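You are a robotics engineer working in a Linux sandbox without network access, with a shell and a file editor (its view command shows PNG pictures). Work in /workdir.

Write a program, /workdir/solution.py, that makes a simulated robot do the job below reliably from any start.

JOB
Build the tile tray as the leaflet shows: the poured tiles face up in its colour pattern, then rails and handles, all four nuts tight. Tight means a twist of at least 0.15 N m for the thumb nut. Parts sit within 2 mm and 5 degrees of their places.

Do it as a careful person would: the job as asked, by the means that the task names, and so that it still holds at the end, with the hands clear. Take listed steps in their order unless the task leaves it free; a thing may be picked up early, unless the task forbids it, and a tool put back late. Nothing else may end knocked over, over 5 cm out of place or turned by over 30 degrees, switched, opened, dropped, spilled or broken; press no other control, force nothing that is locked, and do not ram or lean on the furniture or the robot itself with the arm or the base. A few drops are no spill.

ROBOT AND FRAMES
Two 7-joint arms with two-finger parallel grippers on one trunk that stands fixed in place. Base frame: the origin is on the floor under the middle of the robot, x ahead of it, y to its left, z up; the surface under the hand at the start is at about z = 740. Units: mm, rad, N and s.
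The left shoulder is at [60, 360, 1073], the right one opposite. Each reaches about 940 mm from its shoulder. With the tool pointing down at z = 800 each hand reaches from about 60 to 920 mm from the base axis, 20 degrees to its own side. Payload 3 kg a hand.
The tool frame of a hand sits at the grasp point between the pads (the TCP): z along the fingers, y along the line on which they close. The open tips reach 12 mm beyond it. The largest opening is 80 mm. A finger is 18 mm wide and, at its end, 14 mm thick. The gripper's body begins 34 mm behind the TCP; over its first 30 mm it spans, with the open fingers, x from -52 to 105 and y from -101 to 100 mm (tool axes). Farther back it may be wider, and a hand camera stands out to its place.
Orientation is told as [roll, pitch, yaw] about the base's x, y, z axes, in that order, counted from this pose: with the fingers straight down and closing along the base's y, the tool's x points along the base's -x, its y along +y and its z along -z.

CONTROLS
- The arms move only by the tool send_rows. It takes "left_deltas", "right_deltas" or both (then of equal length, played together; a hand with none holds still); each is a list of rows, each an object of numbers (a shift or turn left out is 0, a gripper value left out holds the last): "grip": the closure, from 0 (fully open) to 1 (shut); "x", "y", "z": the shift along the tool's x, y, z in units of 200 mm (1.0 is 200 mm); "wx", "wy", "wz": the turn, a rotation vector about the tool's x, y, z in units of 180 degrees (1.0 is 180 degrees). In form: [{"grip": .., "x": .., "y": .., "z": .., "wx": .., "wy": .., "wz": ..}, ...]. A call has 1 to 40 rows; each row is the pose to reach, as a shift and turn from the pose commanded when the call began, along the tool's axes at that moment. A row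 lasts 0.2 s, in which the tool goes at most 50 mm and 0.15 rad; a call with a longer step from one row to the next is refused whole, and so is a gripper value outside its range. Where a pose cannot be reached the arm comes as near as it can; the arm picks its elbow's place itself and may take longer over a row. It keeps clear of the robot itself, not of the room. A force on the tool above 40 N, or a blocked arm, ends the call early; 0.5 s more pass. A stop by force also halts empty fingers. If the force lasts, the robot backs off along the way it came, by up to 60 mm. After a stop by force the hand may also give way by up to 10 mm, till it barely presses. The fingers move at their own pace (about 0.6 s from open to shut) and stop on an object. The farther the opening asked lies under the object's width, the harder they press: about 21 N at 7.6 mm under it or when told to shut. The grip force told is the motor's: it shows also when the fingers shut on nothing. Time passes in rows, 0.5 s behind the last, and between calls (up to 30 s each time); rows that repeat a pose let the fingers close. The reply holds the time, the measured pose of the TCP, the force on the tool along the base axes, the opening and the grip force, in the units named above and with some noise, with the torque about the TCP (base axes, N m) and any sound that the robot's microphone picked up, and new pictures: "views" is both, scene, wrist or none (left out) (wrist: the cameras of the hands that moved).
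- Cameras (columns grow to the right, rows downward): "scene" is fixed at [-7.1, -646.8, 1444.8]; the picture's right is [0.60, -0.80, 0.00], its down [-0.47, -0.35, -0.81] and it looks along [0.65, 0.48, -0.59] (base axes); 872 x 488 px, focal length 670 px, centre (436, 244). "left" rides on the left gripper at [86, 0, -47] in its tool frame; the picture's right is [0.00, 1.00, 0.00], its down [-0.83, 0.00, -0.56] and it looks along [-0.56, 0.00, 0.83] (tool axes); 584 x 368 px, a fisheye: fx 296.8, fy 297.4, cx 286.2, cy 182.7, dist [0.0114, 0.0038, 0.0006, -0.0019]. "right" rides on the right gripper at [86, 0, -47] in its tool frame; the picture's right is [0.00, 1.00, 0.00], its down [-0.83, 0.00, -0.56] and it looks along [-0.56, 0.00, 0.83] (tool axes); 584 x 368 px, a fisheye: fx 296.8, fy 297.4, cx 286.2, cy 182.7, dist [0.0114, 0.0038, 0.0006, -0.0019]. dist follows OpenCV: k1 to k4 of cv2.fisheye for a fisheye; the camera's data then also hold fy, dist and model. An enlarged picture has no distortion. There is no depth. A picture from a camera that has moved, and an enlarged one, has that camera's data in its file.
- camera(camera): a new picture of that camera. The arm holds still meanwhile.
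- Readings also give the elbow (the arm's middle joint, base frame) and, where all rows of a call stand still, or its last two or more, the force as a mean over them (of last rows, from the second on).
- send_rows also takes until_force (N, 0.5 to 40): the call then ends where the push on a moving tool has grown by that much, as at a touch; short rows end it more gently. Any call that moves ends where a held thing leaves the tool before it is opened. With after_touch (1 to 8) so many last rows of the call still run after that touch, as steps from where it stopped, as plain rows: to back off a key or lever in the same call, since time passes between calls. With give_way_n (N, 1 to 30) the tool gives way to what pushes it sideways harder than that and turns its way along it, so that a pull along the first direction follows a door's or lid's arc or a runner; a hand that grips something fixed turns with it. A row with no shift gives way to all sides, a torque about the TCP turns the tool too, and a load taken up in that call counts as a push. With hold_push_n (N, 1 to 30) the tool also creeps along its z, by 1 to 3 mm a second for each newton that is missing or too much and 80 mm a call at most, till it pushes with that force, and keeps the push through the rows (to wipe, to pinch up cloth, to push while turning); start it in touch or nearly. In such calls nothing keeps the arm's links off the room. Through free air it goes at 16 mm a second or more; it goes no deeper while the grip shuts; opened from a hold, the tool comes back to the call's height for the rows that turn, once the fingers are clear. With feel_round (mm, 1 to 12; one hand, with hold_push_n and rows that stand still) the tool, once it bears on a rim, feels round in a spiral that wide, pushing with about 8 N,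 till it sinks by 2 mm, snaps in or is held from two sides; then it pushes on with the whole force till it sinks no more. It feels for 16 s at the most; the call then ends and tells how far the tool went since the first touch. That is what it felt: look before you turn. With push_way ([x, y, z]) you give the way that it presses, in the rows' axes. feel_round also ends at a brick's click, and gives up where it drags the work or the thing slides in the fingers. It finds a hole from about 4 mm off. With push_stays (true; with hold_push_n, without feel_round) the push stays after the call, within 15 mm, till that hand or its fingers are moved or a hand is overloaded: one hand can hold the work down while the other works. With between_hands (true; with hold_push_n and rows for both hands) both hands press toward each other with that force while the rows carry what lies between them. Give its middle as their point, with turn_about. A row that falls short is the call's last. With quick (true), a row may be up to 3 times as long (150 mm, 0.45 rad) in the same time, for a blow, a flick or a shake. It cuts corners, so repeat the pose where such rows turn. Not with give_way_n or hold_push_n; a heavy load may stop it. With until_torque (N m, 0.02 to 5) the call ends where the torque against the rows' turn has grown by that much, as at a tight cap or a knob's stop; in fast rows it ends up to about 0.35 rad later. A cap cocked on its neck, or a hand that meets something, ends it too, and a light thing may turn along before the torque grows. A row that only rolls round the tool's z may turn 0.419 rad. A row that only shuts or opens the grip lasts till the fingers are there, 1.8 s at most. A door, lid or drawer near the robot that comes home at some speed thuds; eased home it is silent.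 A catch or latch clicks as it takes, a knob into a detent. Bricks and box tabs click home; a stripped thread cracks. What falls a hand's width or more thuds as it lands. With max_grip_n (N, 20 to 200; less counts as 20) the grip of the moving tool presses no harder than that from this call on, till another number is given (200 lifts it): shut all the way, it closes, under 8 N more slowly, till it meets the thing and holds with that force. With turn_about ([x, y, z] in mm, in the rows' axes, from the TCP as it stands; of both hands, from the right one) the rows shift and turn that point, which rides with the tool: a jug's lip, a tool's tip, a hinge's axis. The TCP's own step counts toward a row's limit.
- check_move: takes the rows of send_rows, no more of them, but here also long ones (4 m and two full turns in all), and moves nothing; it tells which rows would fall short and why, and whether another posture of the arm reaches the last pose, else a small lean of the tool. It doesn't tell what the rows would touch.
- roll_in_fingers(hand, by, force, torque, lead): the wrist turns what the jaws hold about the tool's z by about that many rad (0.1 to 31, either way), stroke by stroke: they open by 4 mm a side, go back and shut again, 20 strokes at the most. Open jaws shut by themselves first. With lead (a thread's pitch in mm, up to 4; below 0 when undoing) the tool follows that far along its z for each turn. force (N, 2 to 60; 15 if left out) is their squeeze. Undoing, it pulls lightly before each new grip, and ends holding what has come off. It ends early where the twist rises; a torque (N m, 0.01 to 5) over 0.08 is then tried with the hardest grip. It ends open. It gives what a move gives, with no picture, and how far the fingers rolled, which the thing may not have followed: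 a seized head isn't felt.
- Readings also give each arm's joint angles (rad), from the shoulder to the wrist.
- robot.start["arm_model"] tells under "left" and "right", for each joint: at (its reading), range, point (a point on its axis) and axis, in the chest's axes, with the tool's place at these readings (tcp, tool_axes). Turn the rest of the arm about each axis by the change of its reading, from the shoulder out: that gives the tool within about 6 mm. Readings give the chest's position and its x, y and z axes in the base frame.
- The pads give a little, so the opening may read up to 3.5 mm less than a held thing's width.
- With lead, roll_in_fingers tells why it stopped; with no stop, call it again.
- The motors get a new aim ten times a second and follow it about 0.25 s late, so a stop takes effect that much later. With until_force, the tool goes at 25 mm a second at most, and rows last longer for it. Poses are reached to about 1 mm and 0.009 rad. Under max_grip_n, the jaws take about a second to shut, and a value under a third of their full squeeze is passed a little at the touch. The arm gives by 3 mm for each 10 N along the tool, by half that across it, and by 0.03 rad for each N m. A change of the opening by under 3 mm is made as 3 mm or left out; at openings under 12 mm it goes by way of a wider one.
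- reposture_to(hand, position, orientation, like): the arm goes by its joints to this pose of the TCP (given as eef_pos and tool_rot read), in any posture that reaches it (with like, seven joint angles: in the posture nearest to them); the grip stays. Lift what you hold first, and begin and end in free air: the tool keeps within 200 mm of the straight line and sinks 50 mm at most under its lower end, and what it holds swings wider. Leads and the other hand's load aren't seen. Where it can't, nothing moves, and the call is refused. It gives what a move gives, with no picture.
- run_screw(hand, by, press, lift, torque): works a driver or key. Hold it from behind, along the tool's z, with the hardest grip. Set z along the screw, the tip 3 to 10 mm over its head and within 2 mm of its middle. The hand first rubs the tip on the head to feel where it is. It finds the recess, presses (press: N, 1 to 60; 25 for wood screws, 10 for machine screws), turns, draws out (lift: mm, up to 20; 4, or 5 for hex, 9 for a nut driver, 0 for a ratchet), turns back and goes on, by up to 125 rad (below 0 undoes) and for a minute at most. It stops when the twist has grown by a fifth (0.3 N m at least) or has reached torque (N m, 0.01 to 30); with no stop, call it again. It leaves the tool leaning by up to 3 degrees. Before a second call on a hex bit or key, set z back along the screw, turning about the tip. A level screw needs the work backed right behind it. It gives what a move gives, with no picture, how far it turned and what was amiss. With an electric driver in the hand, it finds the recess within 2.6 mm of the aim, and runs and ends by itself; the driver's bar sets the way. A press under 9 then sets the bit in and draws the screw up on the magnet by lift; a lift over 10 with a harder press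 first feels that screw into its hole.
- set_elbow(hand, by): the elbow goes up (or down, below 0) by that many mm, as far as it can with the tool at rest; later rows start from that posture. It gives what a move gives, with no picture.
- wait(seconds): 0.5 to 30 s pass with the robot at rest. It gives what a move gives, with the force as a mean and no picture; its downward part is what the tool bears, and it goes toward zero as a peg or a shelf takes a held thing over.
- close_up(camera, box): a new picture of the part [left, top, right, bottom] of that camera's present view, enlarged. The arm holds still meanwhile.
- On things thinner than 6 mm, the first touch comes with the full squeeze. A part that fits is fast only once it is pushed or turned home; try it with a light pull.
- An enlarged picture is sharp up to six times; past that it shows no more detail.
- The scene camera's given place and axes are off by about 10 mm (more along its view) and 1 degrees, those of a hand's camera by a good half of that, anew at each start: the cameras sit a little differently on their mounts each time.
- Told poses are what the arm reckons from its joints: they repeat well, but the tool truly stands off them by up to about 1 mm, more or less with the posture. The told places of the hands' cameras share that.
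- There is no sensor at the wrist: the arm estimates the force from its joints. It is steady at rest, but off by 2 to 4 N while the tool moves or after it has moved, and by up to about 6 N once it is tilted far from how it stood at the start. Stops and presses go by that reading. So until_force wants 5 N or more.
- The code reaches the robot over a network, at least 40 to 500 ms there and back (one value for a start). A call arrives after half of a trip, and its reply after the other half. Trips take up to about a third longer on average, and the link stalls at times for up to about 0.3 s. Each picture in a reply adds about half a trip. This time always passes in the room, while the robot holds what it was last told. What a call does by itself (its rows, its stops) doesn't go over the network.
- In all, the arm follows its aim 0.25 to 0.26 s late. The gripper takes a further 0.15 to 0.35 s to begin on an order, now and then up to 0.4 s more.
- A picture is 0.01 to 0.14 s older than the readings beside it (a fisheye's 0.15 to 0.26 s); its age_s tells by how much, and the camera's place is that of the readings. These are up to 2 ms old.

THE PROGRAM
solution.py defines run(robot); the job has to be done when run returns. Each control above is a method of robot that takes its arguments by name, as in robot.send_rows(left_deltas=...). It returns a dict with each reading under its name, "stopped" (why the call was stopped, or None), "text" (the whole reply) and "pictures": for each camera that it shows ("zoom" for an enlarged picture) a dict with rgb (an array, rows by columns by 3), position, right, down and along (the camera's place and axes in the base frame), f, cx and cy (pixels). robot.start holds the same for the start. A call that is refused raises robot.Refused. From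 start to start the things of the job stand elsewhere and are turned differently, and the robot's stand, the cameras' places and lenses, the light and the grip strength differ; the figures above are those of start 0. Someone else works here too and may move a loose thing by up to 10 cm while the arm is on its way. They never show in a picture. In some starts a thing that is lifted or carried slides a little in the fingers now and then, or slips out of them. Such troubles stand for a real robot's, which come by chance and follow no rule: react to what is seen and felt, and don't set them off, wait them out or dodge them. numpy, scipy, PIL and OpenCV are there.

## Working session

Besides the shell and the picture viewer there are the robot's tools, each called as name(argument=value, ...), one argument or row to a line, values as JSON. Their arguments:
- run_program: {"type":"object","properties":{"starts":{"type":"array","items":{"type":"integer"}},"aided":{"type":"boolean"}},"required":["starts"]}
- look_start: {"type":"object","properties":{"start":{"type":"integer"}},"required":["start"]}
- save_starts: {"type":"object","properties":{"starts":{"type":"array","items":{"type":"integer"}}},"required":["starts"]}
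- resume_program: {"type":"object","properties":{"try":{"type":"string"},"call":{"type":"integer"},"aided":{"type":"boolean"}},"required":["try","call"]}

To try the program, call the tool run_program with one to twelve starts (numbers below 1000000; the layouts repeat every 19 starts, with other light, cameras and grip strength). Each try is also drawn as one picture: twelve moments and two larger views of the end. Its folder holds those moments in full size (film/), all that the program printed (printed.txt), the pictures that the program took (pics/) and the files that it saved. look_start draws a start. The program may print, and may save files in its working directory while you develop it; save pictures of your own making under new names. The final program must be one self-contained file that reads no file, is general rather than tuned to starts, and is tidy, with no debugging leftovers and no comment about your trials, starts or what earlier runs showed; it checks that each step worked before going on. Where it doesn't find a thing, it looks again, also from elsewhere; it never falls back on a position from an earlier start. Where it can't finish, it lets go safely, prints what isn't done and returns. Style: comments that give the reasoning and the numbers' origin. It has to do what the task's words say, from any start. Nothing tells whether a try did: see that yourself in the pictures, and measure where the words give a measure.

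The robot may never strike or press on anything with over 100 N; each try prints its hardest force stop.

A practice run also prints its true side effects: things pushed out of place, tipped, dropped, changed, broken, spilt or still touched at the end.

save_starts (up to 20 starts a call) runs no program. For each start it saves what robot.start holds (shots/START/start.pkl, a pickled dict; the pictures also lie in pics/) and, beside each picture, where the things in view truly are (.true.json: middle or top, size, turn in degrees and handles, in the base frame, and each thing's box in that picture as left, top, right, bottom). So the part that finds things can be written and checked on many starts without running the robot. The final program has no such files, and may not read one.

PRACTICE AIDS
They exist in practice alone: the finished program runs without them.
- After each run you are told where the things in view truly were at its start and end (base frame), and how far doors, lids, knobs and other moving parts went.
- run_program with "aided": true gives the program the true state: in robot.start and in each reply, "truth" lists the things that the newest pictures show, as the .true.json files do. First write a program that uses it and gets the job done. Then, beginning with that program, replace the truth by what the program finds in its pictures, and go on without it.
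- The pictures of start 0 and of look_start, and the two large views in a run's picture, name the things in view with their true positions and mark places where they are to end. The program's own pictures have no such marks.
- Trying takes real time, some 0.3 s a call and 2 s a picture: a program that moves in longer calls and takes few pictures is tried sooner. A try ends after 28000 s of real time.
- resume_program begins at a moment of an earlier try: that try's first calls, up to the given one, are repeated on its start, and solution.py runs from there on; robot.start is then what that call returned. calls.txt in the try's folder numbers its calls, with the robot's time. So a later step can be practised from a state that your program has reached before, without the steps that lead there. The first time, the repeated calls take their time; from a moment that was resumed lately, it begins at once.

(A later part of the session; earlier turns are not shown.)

```bash
cd /workdir; cat src/f_plan.py
```

```text
# ----------------------------------------------------------------------------
# Choosing grips and spots
# ----------------------------------------------------------------------------

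# width:    between the pads
# tips:     the fingertips' height over the part's underside
# offsets:  of a grip from the part's middle toward the camera. Only the first is used for mounting:
#           it brings a bar's nearer hole under the camera.
# symmetry: in how many yaws the part looks the same
# entry:    the underside's height over its seat where it first meets a ridge or a stud
# drop:     from how high over its seat it still falls into place
Handling = namedtuple("Handling", "width tips offsets symmetry entry drop")
HANDLING = {
    "rail": Handling(17.7, 6.0, (50, 25, 0, -25, -50, 80, -80, 105, -105), 2, STUD_TOP - FLOOR, 8.0),
    "handle": Handling(17.8, 26.0, (28, 0, -28, 40, -40), 2, STUD_TOP - FLOOR - RAIL_HEIGHT, 4.0),
    "nut": Handling(20.8, 5.0, (0,), 12, STUD_TOP - FLOOR - RAIL_HEIGHT - HANDLE_FOOT, 2.0),
    # A fallen bar is gripped near an end, which leaves room for the other hand.
    "fallen rail": Handling(RAIL_HEIGHT, 6.0, (66, 25, 0, -25, -66, 100, -100), 2, None, None),
    "fallen handle": Handling(HANDLE_FOOT, 4.0, (84,), 1, None, None),
    "fallen nut": Handling(20.8, 5.0, (0,), 1, None, None),
    "upturned nut": Handling(20.8, 5.0, (0,), 12, None, None),
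    # The tips can't pass a tile's neighbours, so it falls the last 7 mm between the ridges' chamfers.
    **dict.fromkeys(COLOURS, Handling(TILE_WIDTH, 2.2, (0, 12, -12, 20, -20), 4, 6.0, 7.2)),
}
TAKING = {"rail": 66, "handle": 40}  # where the other hand then grips: the hands' bodies stay 20 mm apart
# At the table a hand can lean by 0.75 rad with its camera up and by 0.45 rad with it down. That swing
# tips a nut onto its next face: off its cap it takes 1.1 rad, off its flank 0.6 rad.
TUMBLE = 1.2
TUMBLED = {"upturned nut": "fallen nut", "fallen nut": "nut"}
SLACKS = (8, 5, 3)  # mm between each open finger and a part, the roomiest first

# tool: where the hand grips; pose: the part's, chosen among its symmetries to face the hand
Grip = namedtuple("Grip", "cost arm thing pose tool opening")
# The part is to end within reach of one of the takers, and off the reserved bodies' ground.
Move = namedtuple("Move", "grip takers reserved")
# The shut fingertips press on the thing's top at `tool` and slide it by `shift`.
Drag = namedtuple("Drag", "cost arm thing tool shift")


@lru_cache(maxsize=None)
def hand_points(gap):
    """The hand's underside in the tool's frame. The fingers flare from 14 to 26 mm; the body and
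    the camera are drawn 3 to 5 mm oversize. At 7 mm apart, no stud slips between the points."""
    profile = ((0, TIP), (5, TIP), (10, TIP), (14.3, TIP), (18, -8), (22, -14), (26, -20))
    fingers = [(x, side * (gap / 2 + out), z) for side in (-1, 1) for x in np.linspace(-9, 9, 5) for out, z in profile]
    body = [(x, y, -31) for x in range(-56, 113, 7) for y in range(-105, 106, 7) if x < 45 or abs(y) <= 35]
    # A leaning hand overhangs with its sides.
    sides = [(x, y, z) for x, y, _ in body if x in (-56, 112) or abs(y) == 105 for z in range(-42, -90, -11)]
    return np.array(fingers + body + sides)


def symmetric(kind, pose):
    """The poses in which a thing looks the same as in this one."""
    count = HANDLING[kind].symmetry if kind in HANDLING else 2
    return [pose @ level(0, 0, 0, 2 * np.pi * number / count) for number in range(count)]


@lru_cache(maxsize=None)
def grip_poses(kind, for_mounting):
    """(cost, tool pose in the part's frame) pairs. Leaning gains reach and lifts the hand's body
    off a neighbour, but such a grip only serves to move a part to a better spot."""
    handling, poses = HANDLING[kind], []
    if kind in TUMBLED and for_mounting:  # the tips reach 3 mm past the nut's middle
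        middle = level(0, 0, CORNERS[kind][:, 2].max() / 2 + 2)
        return [(0.0, middle @ upright((0, 0, 0), yaw, pitch) @ frame((0, 0, 3 - TIP)))
                for yaw, pitch in ((0, 0.74), (np.pi, -0.39))]
    pitches, rolls, offsets = [0.0], [0.0], handling.offsets[:1]
    if not for_mounting:
        pitches, offsets = [0.0, 0.2, -0.2, 0.36, -0.36, 0.5, -0.5, 0.65], handling.offsets
        rolls = [0.0, 0.18, -0.18, 0.33, -0.33] if is_bar(kind) else rolls
    for offset, pitch, roll in itertools.product(offsets, pitches, rolls):
        axes = turn((0, pitch, 0)) @ turn((roll, 0, 0)) @ DOWN
        lowest = 9 * abs(np.sin(pitch)) + 28 * abs(np.sin(roll))  # a tip's corner under the tips' middle
        tips = np.array([-offset, 0, max(handling.tips, lowest + 2)])
        cost = 2 * abs(pitch) + 4 * abs(roll) + (offset / CORNERS[kind][:, 0].max()) ** 2
        poses.append((cost, frame(tips - TIP * axes[:, 2], axes)))
    if not for_mounting:  # a shallow grip, as for a tile that has fallen between the ridges
        poses.append((2.0, frame((-offsets[0], 0, CORNERS[kind][:, 2].max() - 2.2 + TIP), DOWN)))
    if handling.symmetry == 1:  # its other end is the mirror image
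        poses += [(cost, level(0, 0, 0, np.pi) @ pose) for cost, pose in poses]
    return poses


def as_held(kind, pose, tool):
    """The part's pose in the tool's frame once the pads have centred it and turned it square."""
    found = inverse(tool) @ pose
    if kind == "handle" and abs(found[1, 2]) > 0.1:  # held by the edges of its thin top, it keeps a roll
        return found
    pitch = np.arctan2(found[0, 2], -found[2, 2])
    axes = turn((0, -pitch, 0)) @ DOWN @ turn((0, 0, np.pi * (found[1, 1] < 0)))
    return frame(found[:3, 3] * (1, 0, 1), axes)


class Planner:
    """Weighs grips and spots against reach and the room that the hand needs."""

    def __init__(self, table, arms):
        self.table, self.arms = table, arms
        self.trying = None  # the tool pose at which a hand is at work
        self.failed = []    # those at which something went wrong

    def strain(self, arm, tool):
        """The cost of a tool pose: infinite out of reach, higher near the limits or after a failure."""
        if not arm.reaches(tool):
            return np.inf
        offsets = [np.abs(tool - other) for other in self.failed]
        repeats = sum(offset.max() < 8 and offset[:3, :3].max() < 0.1 for offset in offsets)
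        return max(0, 1 - arm.spare_reach(tool[:3, 3], tool[:3, 2]) / 40) + max(0, arm.twist(tool) - 1.6) + repeats

    def effort(self, arm, tool):
        """The cost of going to a tool pose from where the arm is."""
        change = arm.coordinates(tool) - arm.coordinates(arm.aim)
        return self.strain(arm, tool) + np.linalg.norm(change[:3]) / 1000 + abs(change[5]) / 10

    def opening(self, relief, tool, width):
        """The roomiest opening with which the hand can come straight down to a pose, if any."""
        gaps = (round(width + 2 * slack) for slack in SLACKS)
        return next((gap for gap in gaps if relief.clearance(apply(tool, hand_points(gap))) > 0), None)

    def grips(self, thing, for_mounting, relief):
        """All grips on a thing that an arm reaches and that leave room for the hand."""
        width, ways = HANDLING[thing.kind].width, grip_poses(thing.kind, for_mounting)
        for pose, (cost, grip) in itertools.product(symmetric(thing.kind, thing.pose), ways):
            tool = pose @ grip
            opening = self.opening(relief, tool, width)
            for arm in self.arms if opening else ():
                total = cost + self.strain(arm, tool) + (width + 2 * SLACKS[0] - opening) / 10
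                if total < np.inf:
                    yield Grip(total, arm, thing, pose, tool, opening)

    def best_grip(self, thing, *without):
        """The best of a thing's upright grips, if any."""
        grips = self.grips(thing, True, self.table.relief(2, thing, *without))
        return min(grips, key=lambda grip: grip.cost, default=None)

    @staticmethod
    def drop(relief, kind, tool):
        """How far over its seat a part has to be let go so that the opening fingers touch nothing."""
        return max(0.5 - relief.clearance(apply(tool, hand_points(round(HANDLING[kind].width + 8)))), 1.0)

    def seat(self, arm, held, place, relief, leeway=0.0):
        """The best of a place's symmetric poses for a part held like this, as (cost, pose)."""
        options = [(np.inf, None)]
        for pose in symmetric(place.kind, self.table.tray.pose @ place.pose):
            tool = pose @ inverse(held)
            if self.drop(relief, place.kind, tool) <= HANDLING[place.kind].drop + leeway:
                options.append((self.strain(arm, tool) + 0.1 * arm.twist(tool), pose))
        return min(options, key=lambda option: option[0])

    def mounting_grip(self, place):
        """The best grip that takes a part to this place in one go, if any."""
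        options = []
        for thing in self.table.loose:
            if thing.kind == place.kind:
                relief = self.table.relief(2, thing)
                for grip in self.grips(thing, True, relief):
                    cost, _ = self.seat(grip.arm, as_held(place.kind, grip.pose, grip.tool), place, relief)
                    options.append(grip._replace(cost=grip.cost + cost + apart(grip.tool, grip.arm.aim) / 1000))
        return min((grip for grip in options if grip.cost < np.inf), key=lambda grip: grip.cost, default=None)

    def meeting(self, giver, taker):
        """How two hands pass on a fallen bar, each leaning by 45 degrees to its own side and with its
        camera turned away from the other: the giver's tool pose, the upright part's pose in that
        tool's frame, and the taker's tool pose in the part's frame."""
        kind, righting = FALLEN[giver.thing.kind]
        relief, options = self.table.relief(12), []
        for lying in symmetric(giver.thing.kind, giver.held):
            held = max(symmetric(kind, lying @ righting), key=lambda pose: pose[0, 0])
            taking = frame((-TAKING[kind], 0, HANDLING[kind].tips + TIP), DOWN)
            for x, y, yaw in itertools.product(range(480, 760, 20), range(-240, 241, 40), (0, np.pi)):
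                giving = frame((x, y, TABLE_Z), turn((-giver.side * np.pi / 4, 0, 0))) @ upright((0, 0, 0), yaw)
                tools, corners = [giving, giving @ held @ taking], apply(giving @ held, CORNERS[kind])
                if tools[1][1, 2] * taker.side < 0 and self.table.inside(corners).min() > 20:
                    hands = [apply(tool, hand_points(OPEN)) for tool in tools]
                    height = 15 - relief.clearance(np.vstack([corners, *hands]))
                    strain = sum(self.strain(arm, raised(tool, height)) for arm, tool in zip((giver, taker), tools))
                    options.append((strain + height / 40 + abs(y) / 400, raised(giving, height), held, taking))
        cost, *best = min(options, key=lambda option: option[0])
        if cost == np.inf:
            raise Mishap("there is no room for the hands to meet")
        return best

    def resting_poses(self, thing, takers, reserved):
        """Poses on the bare table with room for the fingers, within the takers' reach, the best first."""
        heights = Relief([*self.table.bodies(thing), *reserved], 0)
        # A hand's body passes over all that is under 45 mm high, and needs 115 mm beside the rest.
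        room, headroom = (cv2.distanceTransform((heights.heights < TABLE_Z + z).astype(np.uint8), cv2.DIST_L2, 5)
                          for z in (1, 45))
        spots = np.mgrid[300:900:20, -700:700:20, :1].reshape(3, -1).T + UP * TABLE_Z
        spots = spots[np.max([arm.spare_reach(spots) for arm in takers], 0) > 25]
        half_length, half_width = CORNERS[thing.kind].max(0)[:2]
        spine = np.linspace(-1, 1, 13)[:, None] * [half_length - half_width, 0, 0]
        options = []
        for yaw in np.arange(-6, 6) * np.pi / 6:
            points = spots[:, None] + spine @ turn((0, 0, yaw)).T
            x, y = np.moveaxis(heights.cells(points), -1, 0)
            spare = np.minimum(room[x, y], self.table.inside(points)).min(1) - 1.42 * half_width
            costs = (np.linalg.norm(spots - thing.pose[:3, 3], axis=1) / 400 + np.maximum(30 - spare, 0) / 10
                     + np.maximum(115 - headroom[x, y].min(1), 0) / 20 + 0.1 * abs(wrap(yaw - yaw_of(thing.pose))))
            options += [(cost, *spot, yaw) for cost, spot in zip(costs[spare > 8], spots[spare > 8])]
        poses = (level(*option[1:]) for option in sorted(options)[:1500])
        if thing.kind in FALLEN:  # there has to be a grip that sets it upright
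            relief = self.table.relief(2, thing)
            return (pose for pose in poses if any(self.grips(Thing(thing.kind, pose), True, relief)))
        return poses

    def rest(self, arm, held, poses, relief, width):
        """The first of the poses in which an arm can set down a part held like this, if any."""
        for pose in poses:
            tool = pose @ inverse(held)
            if self.strain(arm, tool) < 0.8 and self.opening(relief, tool, width):
                return pose
        return None

    def move(self, things, takers, reserved):
        """The best way to take one of the things to a free spot, if any."""
        grips = sorted((grip for thing in things for grip in self.grips(thing, False, self.table.relief(2, thing))),
                       key=lambda grip: grip.cost + 0.3 * (grip.arm not in takers))
        for grip in grips[:12]:
            kind, poses = grip.thing.kind, self.resting_poses(grip.thing, takers, reserved)
            if self.rest(grip.arm, as_held(kind, grip.pose, grip.tool), poses, self.table.relief(2, grip.thing),
                         HANDLING[kind].width) is not None:
                return Move(grip, takers, reserved)
        return None

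    def fingertip(self, thing, shift, relief):
        """The best way to slide a thing with the shut fingertips, if any. To gain reach they may lean,
        and press up to halfway from the top's middle to its nearer edge."""
        face, options = TEMPLATES[thing.kind][0][0][1], []
        top, half_width = apply(thing.pose, (*face.mean(0), CORNERS[thing.kind][:, 2].max())), np.ptp(face[:, 1]) / 2
        for arm, lean, yaw in itertools.product(self.arms, np.arange(0, 0.95, 0.05), np.arange(24) * np.pi / 12):
            outward = unit((top - arm.shoulder) * (1, 1, 0))
            axes = turn(np.cross(outward, UP) * lean) @ turn((0, 0, yaw)) @ DOWN
            tips = np.insert(rectangle(18, 28), 2, TIP, 1) @ axes.T
            lowest = tips[tips[:, 2] < tips[:, 2].min() + 0.3].mean(0)
            tool = frame(top - outward * half_width * min(lean, 0.5) - lowest, axes)
            cost = 2 * lean + self.strain(arm, tool)
            if cost < np.inf:
                options.append(Drag(cost + self.strain(arm, shifted(tool, shift)), arm, thing, tool, shift))
        way = np.linspace(0, 1, 9)[:, None, None] * shift
        return next((drag for drag in sorted(options, key=lambda drag: drag.cost)
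                     if drag.cost < np.inf and relief.clearance(apply(drag.tool, hand_points(0)) + way) > 0), None)

    def drag(self, thing):
        """A way to slide a thing over the bare table to where it can be gripped, or at least nearer, if any."""
        relief, options = self.table.relief(2, thing), []
        border = min(self.table.inside(thing.points).min() - 1, 10)  # to be kept from the table's edge

        def reach(pose):
            return min(max(arm.spare_reach(pose[:3, 3]) for arm in self.arms), 40)

        for angle in yaw_of(thing.pose) + np.arange(16) * np.pi / 8:
            for distance in range(10, 130, 10):
                shift = distance * np.array([np.cos(angle), np.sin(angle), 0])
                goal = Thing(thing.kind, shifted(thing.pose, shift))
                if relief.clearance(goal.points) < -1.5 or self.table.inside(goal.points).min() < border:
                    break
                if distance % 30 == 0:
                    gain = reach(goal.pose) - reach(thing.pose)
                    cost = min((grip.cost for grip in self.grips(goal, False, relief)), default=np.inf)
                    if cost < np.inf or gain > 15:
                        options.append((min(cost, 6 - gain / 50) + distance / 150, shift))
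        drags = (self.fingertip(thing, shift, relief) for _, shift in sorted(options, key=lambda option: option[0]))
        return next(filter(None, drags), None)

    def freeing_move(self, things, takers, reserved=()):
        """A move of one of the things, or else of a part that is in the way of the best grips on them,
        or else a drag, or else a move of any neighbour."""
        return (self.move(things, takers, reserved)
                or self.clearing_move(self.hindrances(things), reserved)
                or next(filter(None, map(self.drag, things)), None)
                or self.clearing_move(self.neighbours(things), reserved))

    def hindrances(self, things):
        """For each of the best grips on the things: its spot, and the loose parts that are in its way."""
        relief = self.table.relief(2, *self.table.loose)
        grips = [grip for thing in things for grip in self.grips(thing, False, relief)]
        for grip in sorted(grips, key=lambda grip: grip.cost)[:6]:
            hand = apply(grip.tool, hand_points(round(HANDLING[grip.thing.kind].width + 2 * SLACKS[-1])))
            yield grip.tool, [other for other in self.table.loose
                              if other is not grip.thing and Relief([other.body], 2).clearance(hand) <= 0]

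    def neighbours(self, things):
        """For each of the things: its spot, and the loose parts under a hand's body there."""
        for thing in things:
            yield thing.pose, [other for other in self.table.loose if other is not thing
                               and np.linalg.norm(other.points - thing.pose[:3, 3], axis=1).min() < 130]

    def clearing_move(self, cases, reserved):
        """A move that takes one of some parts away from a spot, for the first of the cases that has one."""
        for spot, parts in cases:
            ground = [prism(circle(280), 0, 5, "robot")], level(*spot[:2, 3], TABLE_Z)
            if move := self.move(parts, self.arms, [*reserved, ground]):
                return move
        return None

    def takers(self, place):
        """The arms that reach a place."""
        return [arm for arm in self.arms if arm.spare_reach(apply(self.table.tray.pose, place[1:4])) > 10]

    def leaflet_distance(self, points):
        local = apply(inverse(self.table.leaflet.pose), points)[..., :2]
        return np.linalg.norm(np.maximum(np.abs(local - (0, 97)) - (210, 97), 0), axis=-1)

    def workable(self, places):
        """Whether some arm reaches each of the places, with room to turn the hand beside the leaflet:
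        it sweeps 115 mm, and at its height the sheet has leant back by 30 mm."""
        points = apply(self.table.tray.pose, [place[1:4] for place in places])
        return all(self.takers(place) for place in places) and self.leaflet_distance(points).min() > 92

    def tray_grips(self):
        """Grips for sliding the tray: on an end rail, or on the handle over it."""
        relief, tray, pitches = self.table.relief(0), self.table.tray, (0, 0.2, -0.2, 0.36, -0.36)
        for end, along, yaw, pitch in itertools.product((-1, 1), (0, 35, -35), (0.5, -0.5), pitches):
            top = relief.under(apply(tray.pose, (end * STUD_X, along, 0))) - TABLE_Z
            pose = tray.pose @ level(end * STUD_X, along, 0, yaw * np.pi)
            axes = turn((0, pitch, 0)) @ DOWN
            tool = pose @ frame(UP * (top - 7 + 9 * abs(np.sin(pitch))) - TIP * axes[:, 2], axes)
            opening = self.opening(relief, tool, 19)
            for arm in self.arms if opening else ():
                cost = self.strain(arm, tool) + 2 * abs(pitch) + abs(along) / 100
                if cost < np.inf:
                    yield Grip(cost, arm, tray, tray.pose, tool, opening)

    def tray_move(self, places):
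        """Where to slide the tray so that these places can be worked: (grip, goal, parts in the way)."""
        table, tray = self.table, self.table.tray.pose
        goals = np.array([level(x, y, TABLE_Z, yaw_of(tray) + change) for x in range(440, 800, 12)
                          for y in range(-200, 201, 20) for change in np.linspace(-0.4, 0.4, 5)])

        def carried(points):
            return np.einsum("gij,pj->gpi", goals[:, :3, :3], points) + goals[:, None, :3, 3]

        points = carried([place[1:4] for place in places])
        reached = np.array([arm.spare_reach(points) > 25 for arm in self.arms])
        # A place costs a change of hands unless an arm that reaches it also reaches parts of its kind.
        shares = np.array([[np.mean([arm.spare_reach(thing.pose[:3, 3]) > 0 for thing in table.loose
                                     if thing.kind == place.kind] or [0]) for place in places] for arm in self.arms])
        costs = (1 - (reached * shares[:, None]).max(0)).sum(1)
        costs += np.linalg.norm(goals[:, :3, 3] - tray[:3, 3], axis=1) / 100
        costs += np.abs(wrap(np.arctan2(goals[:, 1, 0], goals[:, 0, 0]) - yaw_of(tray)))
        good = (reached.any(0).all(1) & (self.leaflet_distance(points).min(1) > 108)
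                & (table.inside(carried(CORNERS["tray"][:4])).min(1) > 15))
        options = []
        for cost, goal in sorted(zip(costs[good], goals[good]), key=lambda option: option[0])[:400]:
            in_the_way = [thing for thing in table.loose if swept(tray, goal, thing.points)]
            options.append((cost + 1.5 * len(in_the_way), goal, in_the_way))
        grips = sorted(self.tray_grips(), key=lambda grip: grip.cost)
        for _, goal, in_the_way in sorted(options, key=lambda option: option[0]):
            for grip in grips:
                if self.strain(grip.arm, goal @ inverse(tray) @ grip.tool) < 0.8:
                    return grip, goal, in_the_way
        raise Unfinished("there is no spot for the tray within reach")


def between(start, goal, count=5):
    """Level poses from one to the other."""
    change = wrap(yaw_of(goal) - yaw_of(start))
    return [level(*(start + (goal - start) * share)[:3, 3], yaw_of(start) + change * share)
            for share in np.linspace(0, 1, count)]


def swept(start, goal, points):
    """Whether the sliding tray would come within 18 mm of these points (and nearer than it is now)."""
    gaps = [(np.abs(apply(inverse(pose), points)[:, :2]) - CORNERS["tray"].max(0)[:2]).max(1).min()
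            for pose in between(start, goal)]
    return min(gaps) < min(18, gaps[0] - 2)
```

```bash
cd /workdir; sed -n 1,420p src/g_job.py
```

```text
# ----------------------------------------------------------------------------
# The job
# ----------------------------------------------------------------------------

# Tool poses (x, y to the arm's own side, z, pitch) from which the two cameras see the whole table,
# and further ones for when something isn't found.
SURVEY = ((700, 250, 1070, 0.1), (600, 430, 1070, 0.2), (470, 270, 1070, 0.25))
SEARCH = ((780, 480, 1000, 0.15), (600, 60, 1060, 0.35), (450, 500, 1000, 0.3), (420, 80, 1000, 0.3))
# Views of the tray for calibrating a camera: (swing, pitch, aside), as varied as the reach allows.
CALIBRATION = ((0.8, 0.05, 70), (0.1, 0.35, -100), (-0.1, 0.25, 100), (-0.8, 0.05, -70))

# The freedom of further fits, as in ON_TABLE.
# The pads centre a part, but a calibrated camera may see it up to 1 mm aside, and then its place as well.
PICKED = np.array([6, 1, 0.4, 0.004, 0.006, 0.008])    # in the fingers, and still on its ground
GRIPPED = np.array([0.3, 0.3, 0.3, 0, 0.004, 0.004])   # at PADS: they leave a held part little freedom,
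SLID = np.array([0.4, 0.3, 6, 0, 0.08, 0.004])         # unless it slides down or pivots between them
OFFERED = np.array([2, 8, 2, 0, 0.01, 0.08])           # by the other hand, in which it may have pivoted
STUD = np.array([1, 1, 0, 0, 0, 0])
MOUNTED = np.array([5, 5, 4, 0.08, 0.08, 0.08])
PADS = frame((0, 0, 8))  # where the pads hold a part, in the tool's frame


def visible(kind, freedom):
    """A nut's outline hardly shows a turn, nor a bar's one about its length."""
    return freedom * ((1, 1, 1, 0, 0, 0) if part_of(kind) == "nut" else (1, 1, 1, 0.1, 1, 1) if is_bar(kind) else 1)


def box(pose, length, width, height):
    """The corners of a box that stands on a pose."""
    return apply(pose, list(itertools.product((-length / 2, length / 2), (-width / 2, width / 2), (0, height))))


def displacement(kind, first, second):
    """How far a part's corners lie apart between two poses."""
    return float(np.linalg.norm(apply(first, CORNERS[kind]) - apply(second, CORNERS[kind]), axis=1).max())


def nearest(kind, pose, other):
    """Of a thing's symmetric poses the one that is turned most like another pose."""
    return max(symmetric(kind, pose), key=lambda pose: pose[:3, 0] @ other[:3, 0])


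def hand_eye(tools, sightings, tray):
    """The camera's mount with which all sightings of the level tray agree best, and their
    misfit in units of a sighting's noise (0.3 mm, 1.2 mrad)."""
    def poses(values):
        return nudged(MOUNT, values[:6]), nudged(tray, np.array([*values[6:9], 0, 0, values[9]]))

    def misfits(values):
        mount, target = poses(values)
        errors = [inverse(target) @ tool @ mount @ sighting for tool, sighting in zip(tools, sightings)]
        return np.array([values[8] / 0.4, *np.ravel([[e[:3, 3] / 0.3, turn_of(e[:3, :3]) / 0.0012] for e in errors])])

    result = least_squares(misfits, np.zeros(10), x_scale=[1, 1, 1, 0.01, 0.01, 0.01, 1, 1, 1, 0.01])
    return *poses(result.x), np.sqrt(np.mean(result.fun ** 2))


class Job:
    """The steps of the work."""

    def __init__(self, robot):
        readings = dict(robot.start)
        self.arms = [Arm(robot, readings, name) for name in ("left", "right")]
        self.table = Table()
        self.planner = Planner(self.table, self.arms)
        self.tight = set()       # the places of the nuts that have taken the full twist
        self.mended = Counter()  # how often each place's part has been corrected

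    # -- getting about

    def park(self, arm):
        self.route(arm, arm.home)
        if arm.swing > 0.3:
            arm.straighten()

    def travel(self, arm, goal, gap=None):
        """Sends the other arm home, then this one to a pose."""
        for other in self.arms:
            if other is not arm and apart(other.aim, other.home) > 20:
                self.park(other)
        if arm.swing > 0.9:
            self.park(arm)
        self.route(arm, goal, gap)

    def hover(self, arm, goal, gap=None):
        """Goes to a pose, or as much higher as the hand needs there."""
        points = apply(goal, hand_points(round(gap or arm.gap)))
        self.travel(arm, raised(goal, max(5 - self.table.relief(5).clearance(points), 0)), gap)

    def route(self, arm, goal, gap=None):
        """Up, across and down: as low as is safe, so that a slipping part doesn't fall far,
        and rather round the leaflet than over it."""
        relief = self.table.relief(12)
        if self.table.leaflet is None:  # the tallest thing could then be anywhere
            relief.fill(CORNERS["leaflet"][:, 2].max() + 15)
        elif apart(arm.aim, goal) > 40:  # someone may have put a part in the way since the last look
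            relief.fill(HANDLE_HEIGHT)
        points = hand_points(round(max(arm.gap, gap or 0)))
        if arm.thing:
            points = np.vstack([points, apply(arm.held, Thing(arm.thing.kind, np.eye(4)).points)])
        middle = arm.pose_at((arm.coordinates(arm.aim) + arm.coordinates(goal)) / 2)
        options = []
        for detour in (0, 80, 160, 240):
            stations = [shifted(middle, (-detour, 0, 0)), goal] if detour else [goal]
            # A part isn't carried out over the table's edge, where a slip would lose it.
            allowed = self.table.inside(stations[0][:3, 3]) > 40 if arm.thing else stations[0][0, 3] > 330
            if not detour or allowed and arm.reaches(stations[0]):
                poses = [arm.aim, *arm.path(arm.aim, stations, 15)]
                height = 10 + max(pose[2, 3] - relief.clearance(apply(pose, points)) for pose in poses)
                options.append((max(height, min(arm.aim[2, 3], goal[2, 3])) + detour / 4, height, stations))
        _, height, stations = min(options, key=lambda option: option[0])
        lifted = [raised(pose, max(height - pose[2, 3], 0)) for pose in (arm.aim, *stations)]
        # Each corner is given twice: the arm follows late and would cut it.
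        first = [lifted[0]] * 2 if height > arm.aim[2, 3] + 1 else []
        last = [lifted[-1], goal] if height > goal[2, 3] + 1 else []
        # A handle that slips out at over 0.2 m/s would land on its side, and a rail or nut may too.
        gently = arm.thing and arm.thing.kind not in COLOURS
        arm.move(*first, *lifted[1:], *last, goal, step=25 if gently else 45, gap=gap)

    # -- looking

    def pictures(self, spots):
        """Views of the table from both sides, with the fingers nearly shut to hide little."""
        views = []
        for arm in sorted(self.arms, key=lambda arm: -apart(arm.aim, arm.home)):
            for x, y, z, pitch in spots:
                self.travel(arm, upright((x, y * arm.side, z), 0, pitch), None if arm.thing else 14)
                views.append((arm, arm.look()))
        return views

    def find_ground(self, views):
        """Finds the table, the leaflet and the tray."""
        table = self.table
        table.find_outline(views)
        if table.outline is None:
            raise Mishap("the table wasn't found")
        table.leaflet = table.find_large(views, "leaflet") or table.leaflet
        table.tray = table.find_large(views, "tray") or table.tray
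        if not (table.leaflet and table.tray):
            raise Mishap("the tray or the leaflet wasn't found")

    def calibrate(self, arm):
        """The cameras sit up to 10 mm and a degree off their told mounts; the tray serves as a target."""
        tools, sightings, tray = [], [], self.table.tray.pose
        for swing, pitch, aside in CALIBRATION:
            self.hover(arm, arm.vantage(tray[:3, 3] + UP * FLOOR, 290, swing, pitch, aside), 14)
            view = arm.zoom(box(tray, 280, 230, STUD_TOP))
            pose, _ = fit(view, SHAPES["tray"], tray, spans=(16, 8))
            pose, support = fit(view, SHAPES["tray"], pose, freedom=FREE, spans=(6, 3, 1.5, 1))
            if support > 0.5:
                tools.append(view.tool)
                sightings.append(inverse(view.pose) @ pose)
        if len(tools) < 3:
            raise Mishap(f"the {arm.name} camera doesn't show the tray clearly")
        mount, tray, misfit = hand_eye(tools, sightings, level(*tray[:2, 3], TABLE_Z, yaw_of(tray)))
        note('calibrate', arm.name, len(tools), misfit, (inverse(MOUNT) @ mount)[:3, 3], tray[:3, 3])  # dbg
        if misfit > 3.5:
            raise Mishap(f"the views of the {arm.name} camera don't agree")
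        arm.mount, self.table.tray.pose = mount, tray

    def get_bearings(self):
        """Surveys the table and calibrates both cameras; each further attempt looks from more sides."""
        for attempt in range(3):
            try:
                views = self.pictures(SURVEY + SEARCH[:2 * attempt])
                self.find_ground([view for _, view in views])
                for arm in reversed(self.arms):
                    self.calibrate(arm)
                for arm, view in views:
                    view.pose = view.tool @ arm.mount
                tray = self.table.tray
                self.find_ground([view for _, view in views])
                self.table.tray = tray
                self.table.observe([view for _, view in views])
                return
            except Mishap as mishap:
                trouble = mishap
                note('bearings', mishap)  # dbg
        raise Unfinished(trouble)

    def survey(self, spots=SURVEY):
        """Looks over the whole table again."""
        table, views = self.table, [view for _, view in self.pictures(spots)]
        tray = table.find_large(views, "tray")
        if tray:  # once parts are in, only one of its two symmetric poses is the right one
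            pose = nearest("tray", tray.pose, table.tray.pose)
            if displacement("tray", pose, table.tray.pose) > 4:
                note('tray moved', displacement("tray", pose, table.tray.pose))  # dbg
                table.tray.pose = pose
        table.observe(views)
        note('survey', tray is not None, dict(table.missing()))  # dbg

    def search(self, kind):
        """Looks for a kind of part from ever other sides: at the tray from close by, then all over the table."""
        table, views = self.table, []
        for arm in self.arms:
            if table.missing()[kind]:
                for swing in (-0.7, 0.7):
                    self.hover(arm, arm.vantage(table.tray.pose[:3, 3], 270, swing, 0.35), 14)
                    views.append(arm.zoom(box(table.tray.pose, 420, 370, 0)))
                table.observe(views)
        if table.missing()[kind]:
            self.survey(SEARCH)

    def glance(self, arm):
        """Brings the parts under a hand up to date."""
        missing = self.table.missing()
        self.table.observe([arm.look()])
        if self.table.missing() - missing:
            raise Mishap(f"a part is no longer where it was: {dict(self.table.missing() - missing)}")

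    def measure_tray(self, view, *others, without=None):
        """Refits the tray, with what is on it, in a close-up; `others` are bodies that aren't on the table."""
        table, tray = self.table, self.table.tray
        around = [*table.bodies(tray, *table.built), *others]
        start = level(*tray.pose[:2, 3], TABLE_Z, yaw_of(tray.pose))
        pose, support = fit(view, table.assembly(without), start, around, CLOSE, (4, 2, 1))
        if support < 0.6:
            wider = fit(view, table.assembly(without), start, around, CLOSE, (16, 8, 4, 2, 1))
            pose, support = max((pose, support), wider, key=lambda result: result[1])
        note('  tray', support, pose[:3, 3], np.degrees(yaw_of(pose)), 'moved', displacement("tray", pose, tray.pose))  # dbg
        if support < 0.36:
            raise Mishap("the tray isn't where it was")
        tray.pose = pose

    def measure_stud(self, view, *others):
        """The parts on the tray have up to 0.8 mm of play: the stud nearest to the camera has the last word."""
        tray = self.table.tray
        stud = min((tray.pose @ stud for stud in STUDS), key=lambda stud: np.linalg.norm(stud[:3, 3] - view.eye))
        around = [(SHAPES["tray"][:-8], tray.pose), *self.table.bodies(tray), *others]
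        pose, support = fit(view, stud_shape(), stud, around, STUD, (1.5, 1, 0.7))
        note('  stud', support, (pose - stud)[:2, 3])  # dbg
        if support > 0.6:
            tray.pose = shifted(tray.pose, (pose - stud)[:3, 3])

    def measure_held(self, arm, view):
        """Refits the part in the fingers."""
        kind, before, around = arm.thing.kind, arm.held, self.table.bodies()
        shape = [solid.moved(inverse(PADS) @ before) for solid in SHAPES[kind]]
        _, staying = fit(view, shape, view.tool @ PADS, around, visible(kind, GRIPPED), (1.5, 1))
        pads, sliding = fit(view, shape, view.tool @ PADS, around, visible(kind, SLID), (7, 3, 1.5, 1))
        note('  held', staying, sliding, *dpose(view.tool @ PADS, pads))  # dbg
        if max(staying, sliding) < 0.25 and kind != "nut":  # a nut's edges may be too faint
            raise Mishap("the part doesn't show in the fingers")
        # More freedom alone finds up to 0.14 more of the edges; after a slide it finds 0.4 more.
        if sliding > staying + 0.15:
            arm.held = inverse(view.tool) @ pads @ inverse(PADS) @ before

    # -- handling parts

    def close_on(self, arm, tool, opening, width, above=UP):
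        """Comes down round a thing and shuts the fingers."""
        arm.set_gap(opening)
        arm.move(shifted(tool, 20 * above), step=30)
        self.planner.trying = tool
        if arm.feel(tool, 8, 9) and (arm.pose - tool)[:3, 3] @ above > 2:
            raise Mishap("the fingers met something on their way down")
        gripped_at = arm.pose
        arm.set_gap(0)
        if not arm.holds(width):
            raise Mishap(f"the fingers shut to {arm.gap} mm on a thing {width} mm wide")
        return gripped_at

    def side_view(self, kind, pose):
        """A close-up of a part's surroundings, from another side than those that have failed,
        and of a bar across its length, where a raised end shows."""
        options = []
        for arm, each, swing in itertools.product(self.arms, symmetric(kind, pose), (0, 0.5, -0.5)):
            tool = upright(apply(each, UP * (130 if is_bar(kind) else 85)), yaw_of(each) + np.pi / 2 + swing)
            options.append((self.planner.effort(arm, tool) + 2 * abs(swing), arm, tool))
        _, arm, tool = min(options, key=lambda option: option[0])
        self.planner.trying = tool
        self.hover(arm, tool, OPEN)
        return arm.zoom(box(pose, *(CORNERS[kind].max(0) * (2, 2, 1) + (90, 90, 0))))

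    def approach(self, arm, thing, tool):
        """Hovers over a tool pose at a loose part and measures the part from close by."""
        table, before, kind = self.table, thing.pose, thing.kind
        # One view leaves the height of a part that lies on other things unsure by 8 mm.
        also = [self.side_view(kind, before)] if thing.on_top else []
        self.planner.trying = tool
        self.hover(arm, raised(tool, 110 if is_bar(kind) else 75), OPEN)
        self.glance(arm)
        if thing not in table.loose or apart(thing.pose, before) > 15:
            raise Mishap("the part has been moved")
        view = arm.zoom(thing.corners + (0 if is_bar(kind) else 0.4) * (thing.corners - thing.corners.mean(0)))
        if part_of(kind) == "rail" and not thing.on_top:
            thing.kind = rail_kind(view, thing, table.bodies(thing))
        found = table.confirm(view, thing, (9, 5) * thing.on_top + (3, 1.5, 1), CLOSE, also)
        note('  part', found, thing.pose[:3, 3], np.degrees(yaw_of(thing.pose)), 'moved', (thing.pose - before)[:3, 3])  # dbg
        if not found:
            if thing.on_top:
                table.loose.remove(thing)
            thing.on_top = True  # it may lean on something: the next fit allows for that
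            raise Mishap("the part doesn't show clearly from close by")
        if part_of(kind) == "nut" and not thing.on_top:
            thing.kind, thing.pose = nut_lie(view, thing)
        if thing.kind != kind:
            raise Mishap("another face of the part is up")

    @staticmethod
    def held_view(arm):
        """A close-up of the part in the fingers."""
        return arm.zoom(box(arm.pose @ arm.held, *(CORNERS[arm.thing.kind].max(0) * (2, 2, 1) + (16, 16, 0))))

    def pick(self, grip):
        """Grips a loose part and lifts it. It is measured in the fingers before the lift, while its
        height is known, and again after it."""
        arm, thing, table = grip.arm, grip.thing, self.table
        width, way = HANDLING[thing.kind].width, inverse(grip.pose) @ grip.tool
        note('pick', thing.kind, arm.name, thing.pose[:3, 3], 'cost', grip.cost, 'lean', np.degrees(np.arccos(-way[2, 2])), 'swing', arm.swing)  # dbg
        self.approach(arm, thing, grip.tool)
        pose = nearest(thing.kind, thing.pose, grip.pose)
        tool = pose @ way
        opening = self.planner.opening(table.relief(1, thing), tool, width)
        if opening is None:
            raise Mishap("there is no room for the fingers")
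        arm.held = as_held(thing.kind, pose, self.close_on(arm, tool, opening, width))
        arm.thing = thing
        table.loose.remove(thing)
        table.in_hand.append(thing)
        if thing.kind in ("fallen handle", *TUMBLED):  # too few of their edges show between the fingers
            arm.move(raised(tool, 35), step=15)
            return
        view = self.held_view(arm)
        pose, support = fit(view, *thing.body, table.bodies(), visible(thing.kind, PICKED), (6, 3, 1.5, 1))
        note('  picked', support, *dpose(thing.pose, pose))  # dbg
        if support > 0.3:
            arm.held = inverse(view.tool) @ pose
        arm.move(raised(tool, 35), raised(tool, 35), step=15)
        self.measure_held(arm, self.held_view(arm))

    def push(self, drag):
        """Slides a part with the fingertips. Sunk 3.5 mm into its give, the arm presses with about 8 N."""
        arm = drag.arm
        self.planner.trying = drag.tool
        arm.set_gap(0)
        arm.move(raised(drag.tool, 10), step=30)
        if not arm.feel(raised(drag.tool, -7), 2, 6) or abs((arm.pose - drag.tool)[2, 3]) > 5:
            raise Mishap("the fingertips didn't meet the part's top")
        pressed = raised(arm.aim, -3.5)
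        stopped = arm.send([pressed, pressed, shifted(pressed, drag.shift)], 8)
        drag.thing.pose = shifted(drag.thing.pose, (arm.pose - pressed)[:3, 3] * (0.95, 0.95, 0))
        arm.forget_aim()
        arm.move(raised(arm.aim, 80), step=25)
        arm.set_gap(OPEN)
        if stopped:
            raise Mishap(stopped)

    def take_off(self, arm):
        """Books that a hand no longer carries its part; returns the part, posed where it was."""
        thing, arm.thing = arm.thing, None
        thing.pose = arm.pose @ arm.held
        self.table.in_hand.remove(thing)
        return thing

    def set_down(self, arm, takers, reserved=()):
        """Lays the held part on a free spot."""
        planner, table, thing = self.planner, self.table, arm.thing
        width = HANDLING[thing.kind].width
        for _ in range(3):
            thing.pose = arm.pose @ arm.held
            pose = planner.rest(arm, arm.held, planner.resting_poses(thing, takers, reserved), table.relief(2), width)
            if pose is None:
                raise Unfinished("there is no free spot on the table")
            if apart(pose @ inverse(arm.held), arm.aim) < 30 and arm.aim[2, 3] > pose[2, 3] + 70:
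                break
            self.travel(arm, raised(pose @ inverse(arm.held), 70))
            table.observe([arm.look()])
            if table.relief(12).clearance(Thing(thing.kind, pose).points) > -1:
                break
        note('set down', thing.kind, pose[:3, 3])  # dbg
        tool = planner.trying = pose @ inverse(arm.held)
        self.travel(arm, raised(tool, 20))
        arm.feel(raised(tool, -1), 6, 6)
        self.take_off(arm)
        arm.set_gap(width + 8)
        thing.pose, thing.on_top = level(*thing.pose[:2, 3], TABLE_Z, yaw_of(thing.pose)), False
        table.loose.append(thing)
        arm.move(raised(arm.aim, 30))

    def set_upright(self, grip):
        """Stands a fallen bar up. Near the table a hand can't lean by over 25 degrees to its side,
        so the other hand takes the bar over by its top, in the air."""
        giver, thing, (kind, _) = grip.arm, grip.thing, FALLEN[grip.thing.kind]
        taker, width = self.arms[giver is self.arms[0]], HANDLING[kind].width
        self.pick(grip)
        giving, held, taking = self.planner.meeting(giver, taker)
        note('meeting', giver.name, giving[:3, 3], np.degrees(giver.coordinates(giving)[3:]))  # dbg
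        self.planner.trying = giving
        self.travel(giver, giving)
        pose, leaving = giver.pose @ held, taker
        self.route(taker, taker.way_out(pose @ taking)[-1], width + 20)
        try:
            taker.move(*taker.way_out(pose @ taking)[:2], step=30)
            around = [*self.table.bodies(), (finger_shape(round(giver.gap)), giver.pose)]
            view = taker.zoom(apply(pose, CORNERS[kind]))
            seen, support = fit(view, SHAPES[kind], pose, around, OFFERED, (12, 6, 3, 1.5))
            note('  offered', support, *dpose(pose, seen))  # dbg
            pose = seen if support > 0.5 else pose
            taker.held = as_held(kind, pose, self.close_on(taker, pose @ taking, width + 20, width, pose[:3, 2]))
            thing.kind, taker.thing, giver.thing, leaving = kind, thing, None, giver
        finally:
            leaving.set_gap(width + 20)
            leaving.move(*leaving.way_out(leaving.aim), step=30)
        self.measure_held(taker, self.held_view(taker))
        self.set_down(taker, self.arms)

    def tumble(self, grip):
        """Tips an upset nut onto its next face: let go with an edge just over the table, it falls the rest."""
        arm, thing = grip.arm, grip.thing
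        self.pick(grip)
        middle = UP * CORNERS[thing.kind][:, 2].max() / 2
        arm.held = arm.held @ frame(middle, turn((0, TUMBLE, 0))) @ level(0, 0, -15)
        thing.kind = TUMBLED[thing.kind]
        self.set_down(arm, self.arms)

    def shift(self, move):
```

```bash
cd /workdir; grep -n "^##" runs/051_start349/trace.txt | grep -v "confirm" | sed -n 1,140p | cut -c1-170 | tail -90
```

```text
190:##   part True [696.14 424.27 739.55] 10.09 moved [ 0.59  0.54 -0.45]
196:##   picked 0.69 [0.39 0.38 0.05] [-1. -0.  2.]
199:##   held 0.87 0.86 [ 0.    0.02 -0.1 ] [ 0. -3. -1.]
202:##   held 0.82 0.83 [ 0.02 -0.01 -0.07] [-0. -2. -0.]
203:##   tray 0.90 [611.82 -39.85 739.75] 95.95 moved 1.11
206:##   lowered 3.73 [ 1.17 -0.59  0.82] [ 1. -0. -3.]
208:##   again [ 0.97 -0.39  0.82] [ 1. -0. -5.]
210:## !!! MISHAP stopped in row 2 (left hand): the force on the tool passed its limit at 40 N (the readings are from after the stop); the commanded pose is now the measu
215:## set down magenta [760. 120. 740.]
234:## survey True {}
235:## checkpoint 174 real 239
236:## pick magenta left [621.99 307.19 740.  ] cost 0.39 lean 0.00 swing 0.17
241:##   part True [623.59 309.37 739.52] 23.96 moved [ 1.6   2.18 -0.48]
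247:##   picked 0.90 [ 0.08  0.42 -0.  ] [-0. -0.  0.]
250:##   held 0.95 0.94 [-0.03  0.02  0.  ] [ 0. -0. -0.]
253:##   held 0.76 0.78 [-0.02  0.02  0.08] [-0.  3. -0.]
254:##   tray 0.94 [610.13 -39.84 739.62] 96.00 moved 1.82
257:##   lowered 6.42 [-0.12  0.13  1.08] [-3. -0.  5.]
259:##   held 0.87 0.88 [-0.05  0.02  0.09] [-0.  1. -0.]
262:## checkpoint 192 real 263
265:##   tray 0.94 [610.4  -40.   739.66] 95.94 moved 0.49
266:##   seated 0.88 0.97 1.69 [-0.04  0.95 -1.15] [-3. -4. -4.] 0.88
267:## === PLACE 2 teal
268:## checkpoint 194 real 265
269:## pick teal left [523.41 142.42 740.  ] cost 0.22 lean 0.00 swing 0.66
273:##   part True [522.97 143.37 739.52] 38.69 moved [-0.45  0.95 -0.48]
279:##   picked 0.73 [ 0.21  0.34 -0.03] [-0. -0. -0.]
282:##   held 0.79 0.80 [-0.03  0.03  0.04] [0. 1. 0.]
285:##   held 0.95 0.96 [-0.03  0.02  0.14] [ 0.  5. -0.]
286:##   tray 0.91 [611.4  -40.23 739.75] 95.87 moved 1.21
289:##   lowered 3.52 [0.68 0.2  0.82] [ 2. -1.  0.]
291:##   again [0.18 0.4  0.92] [ 2. -1.  0.]
293:##   held 0.89 0.90 [-0.02  0.02  0.1 ] [-0.  2.  0.]
296:## checkpoint 212 real 285
299:##   tray 0.86 [610.72 -40.74 739.89] 95.88 moved 0.88
300:##   seated 0.93 0.92 1.64 [-0.75 -0.15 -1.28] [ 0.  7. -1.] 0.00
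301:## === PLACE 3 purple
302:## checkpoint 214 real 287
303:## pick purple left [789.25 467.01 740.  ] cost 0.55 lean 0.00 swing 0.39
307:##   part True [791.08 469.72 739.37] 34.59 moved [ 1.82  2.71 -0.63]
313:##   picked 0.64 [1.24 0.   0.01] [-0.  0.  1.]
316:##   held 0.69 0.82 [ 0.    0.02 -0.27] [ -0. -11.  -0.]
319:##   held 0.75 0.90 [ 0.03 -0.   -0.23] [  0. -10.  -0.]
320:##   tray 0.68 [611.34 -40.27 739.73] 95.82 moved 0.96
323:##   lowered 3.52 [-0.01 -0.58  0.87] [-2. -1. -1.]
325:##   held 0.83 0.84 [-0.01  0.02 -0.03] [-0. -1. -0.]
328:## checkpoint 231 real 307
331:##   tray 0.74 [611.14 -40.04 739.67] 95.83 moved 0.36
332:##   seated 0.97 0.94 2.02 [-1.22 -0.27 -1.21] [ 1. 10. -6.] 0.97
333:## === PLACE 4 magenta
334:## checkpoint 233 real 308
335:## pick magenta left [592.76 151.3  740.  ] cost 0.13 lean 0.00 swing 0.39
339:##   part True [592.28 150.89 739.3 ] 26.90 moved [-0.49 -0.41 -0.7 ]
345:##   picked 0.85 [ 1.06  0.09 -0.05] [ 0.  1. -0.]
348:##   held 0.81 0.85 [-0.01 -0.01  0.11] [-0.  6.  0.]
351:##   held 0.93 0.93 [ 0.02 -0.01  0.11] [-0.  5.  0.]
352:##   tray 0.83 [611.32 -39.92 739.95] 96.01 moved 0.76
355:##   lowered 6.58 [ 0.2  -0.32  0.71] [-0. -2.  2.]
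357:##   held 0.74 0.73 [-0.01  0.03  0.05] [0. 0. 0.]
360:## checkpoint 250 real 328
363:##   tray 0.82 [611.01 -40.39 740.01] 95.99 moved 0.61
364:##   seated 0.88 0.97 1.72 [-0.36  0.2  -1.34] [-7.  7. -1.] 0.88
365:## === PLACE 5 teal
366:## checkpoint 252 real 330
367:## pick teal left [710.23 248.57 740.  ] cost 0.38 lean 0.00 swing 0.33
371:##   part True [709.66 247.31 739.68] 53.16 moved [-0.56 -1.25 -0.32]
377:##   picked 0.70 [0.59 0.11 0.  ] [-1.  0.  2.]
380:##   held 0.70 0.70 [-0.    0.01 -0.03] [-0. -0. -1.]
383:##   held 0.91 0.92 [0.01 0.03 0.08] [-0.  5. -0.]
384:##   tray 0.92 [611.51 -40.3  739.9 ] 95.94 moved 0.64
387:##   lowered 6.65 [0.38 0.32 1.04] [ 1. -1. -1.]
389:##   held 0.83 0.84 [-0.01  0.04  0.09] [ 0.  5. -0.]
392:## checkpoint 269 real 351
395:##   tray 0.83 [611.18 -40.57 739.9 ] 95.81 moved 0.80
396:##   seated 0.90 0.76 1.57 [-0.46 -0.5  -1.21] [5. 4. 1.] 0.90
397:## === PLACE 6 teal
398:## checkpoint 271 real 353
399:## pick teal left [550.94 404.07 740.  ] cost 0.48 lean 0.00 swing 0.31
403:##   part True [551.83 404.73 739.64] 5.52 moved [ 0.89  0.65 -0.36]
409:##   picked 0.76 [-0.23  0.38 -0.02] [-0. -0.  1.]
412:##   held 0.76 0.74 [ 0.01  0.02 -0.42] [ -0. -17.  -0.]
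415:##   held 0.04 0.89 [ 0.  -0.   2.6] [-0. -4. -0.]
416:##   tray 0.87 [611.73 -40.34 739.75] 95.91 moved 0.90
419:##   held 0.90 0.90 [-0.01 -0.    0.  ] [ 0. -0. -0.]
420:##   tray 0.86 [611.45 -40.22 739.78] 95.82 moved 0.58
423:##   lowered 4.59 [-0.19 -0.32  1.24] [0. 1. 1.]
425:##   held 0.88 0.88 [-0.02  0.01 -0.26] [ -0. -12.  -0.]
428:## checkpoint 290 real 380
431:##   tray 0.78 [611.22 -40.16 739.6 ] 95.86 moved 0.40
432:##   seated 0.94 0.92 1.59 [-0.7  -0.16 -1.27] [1. 6. 1.] 0.00
```

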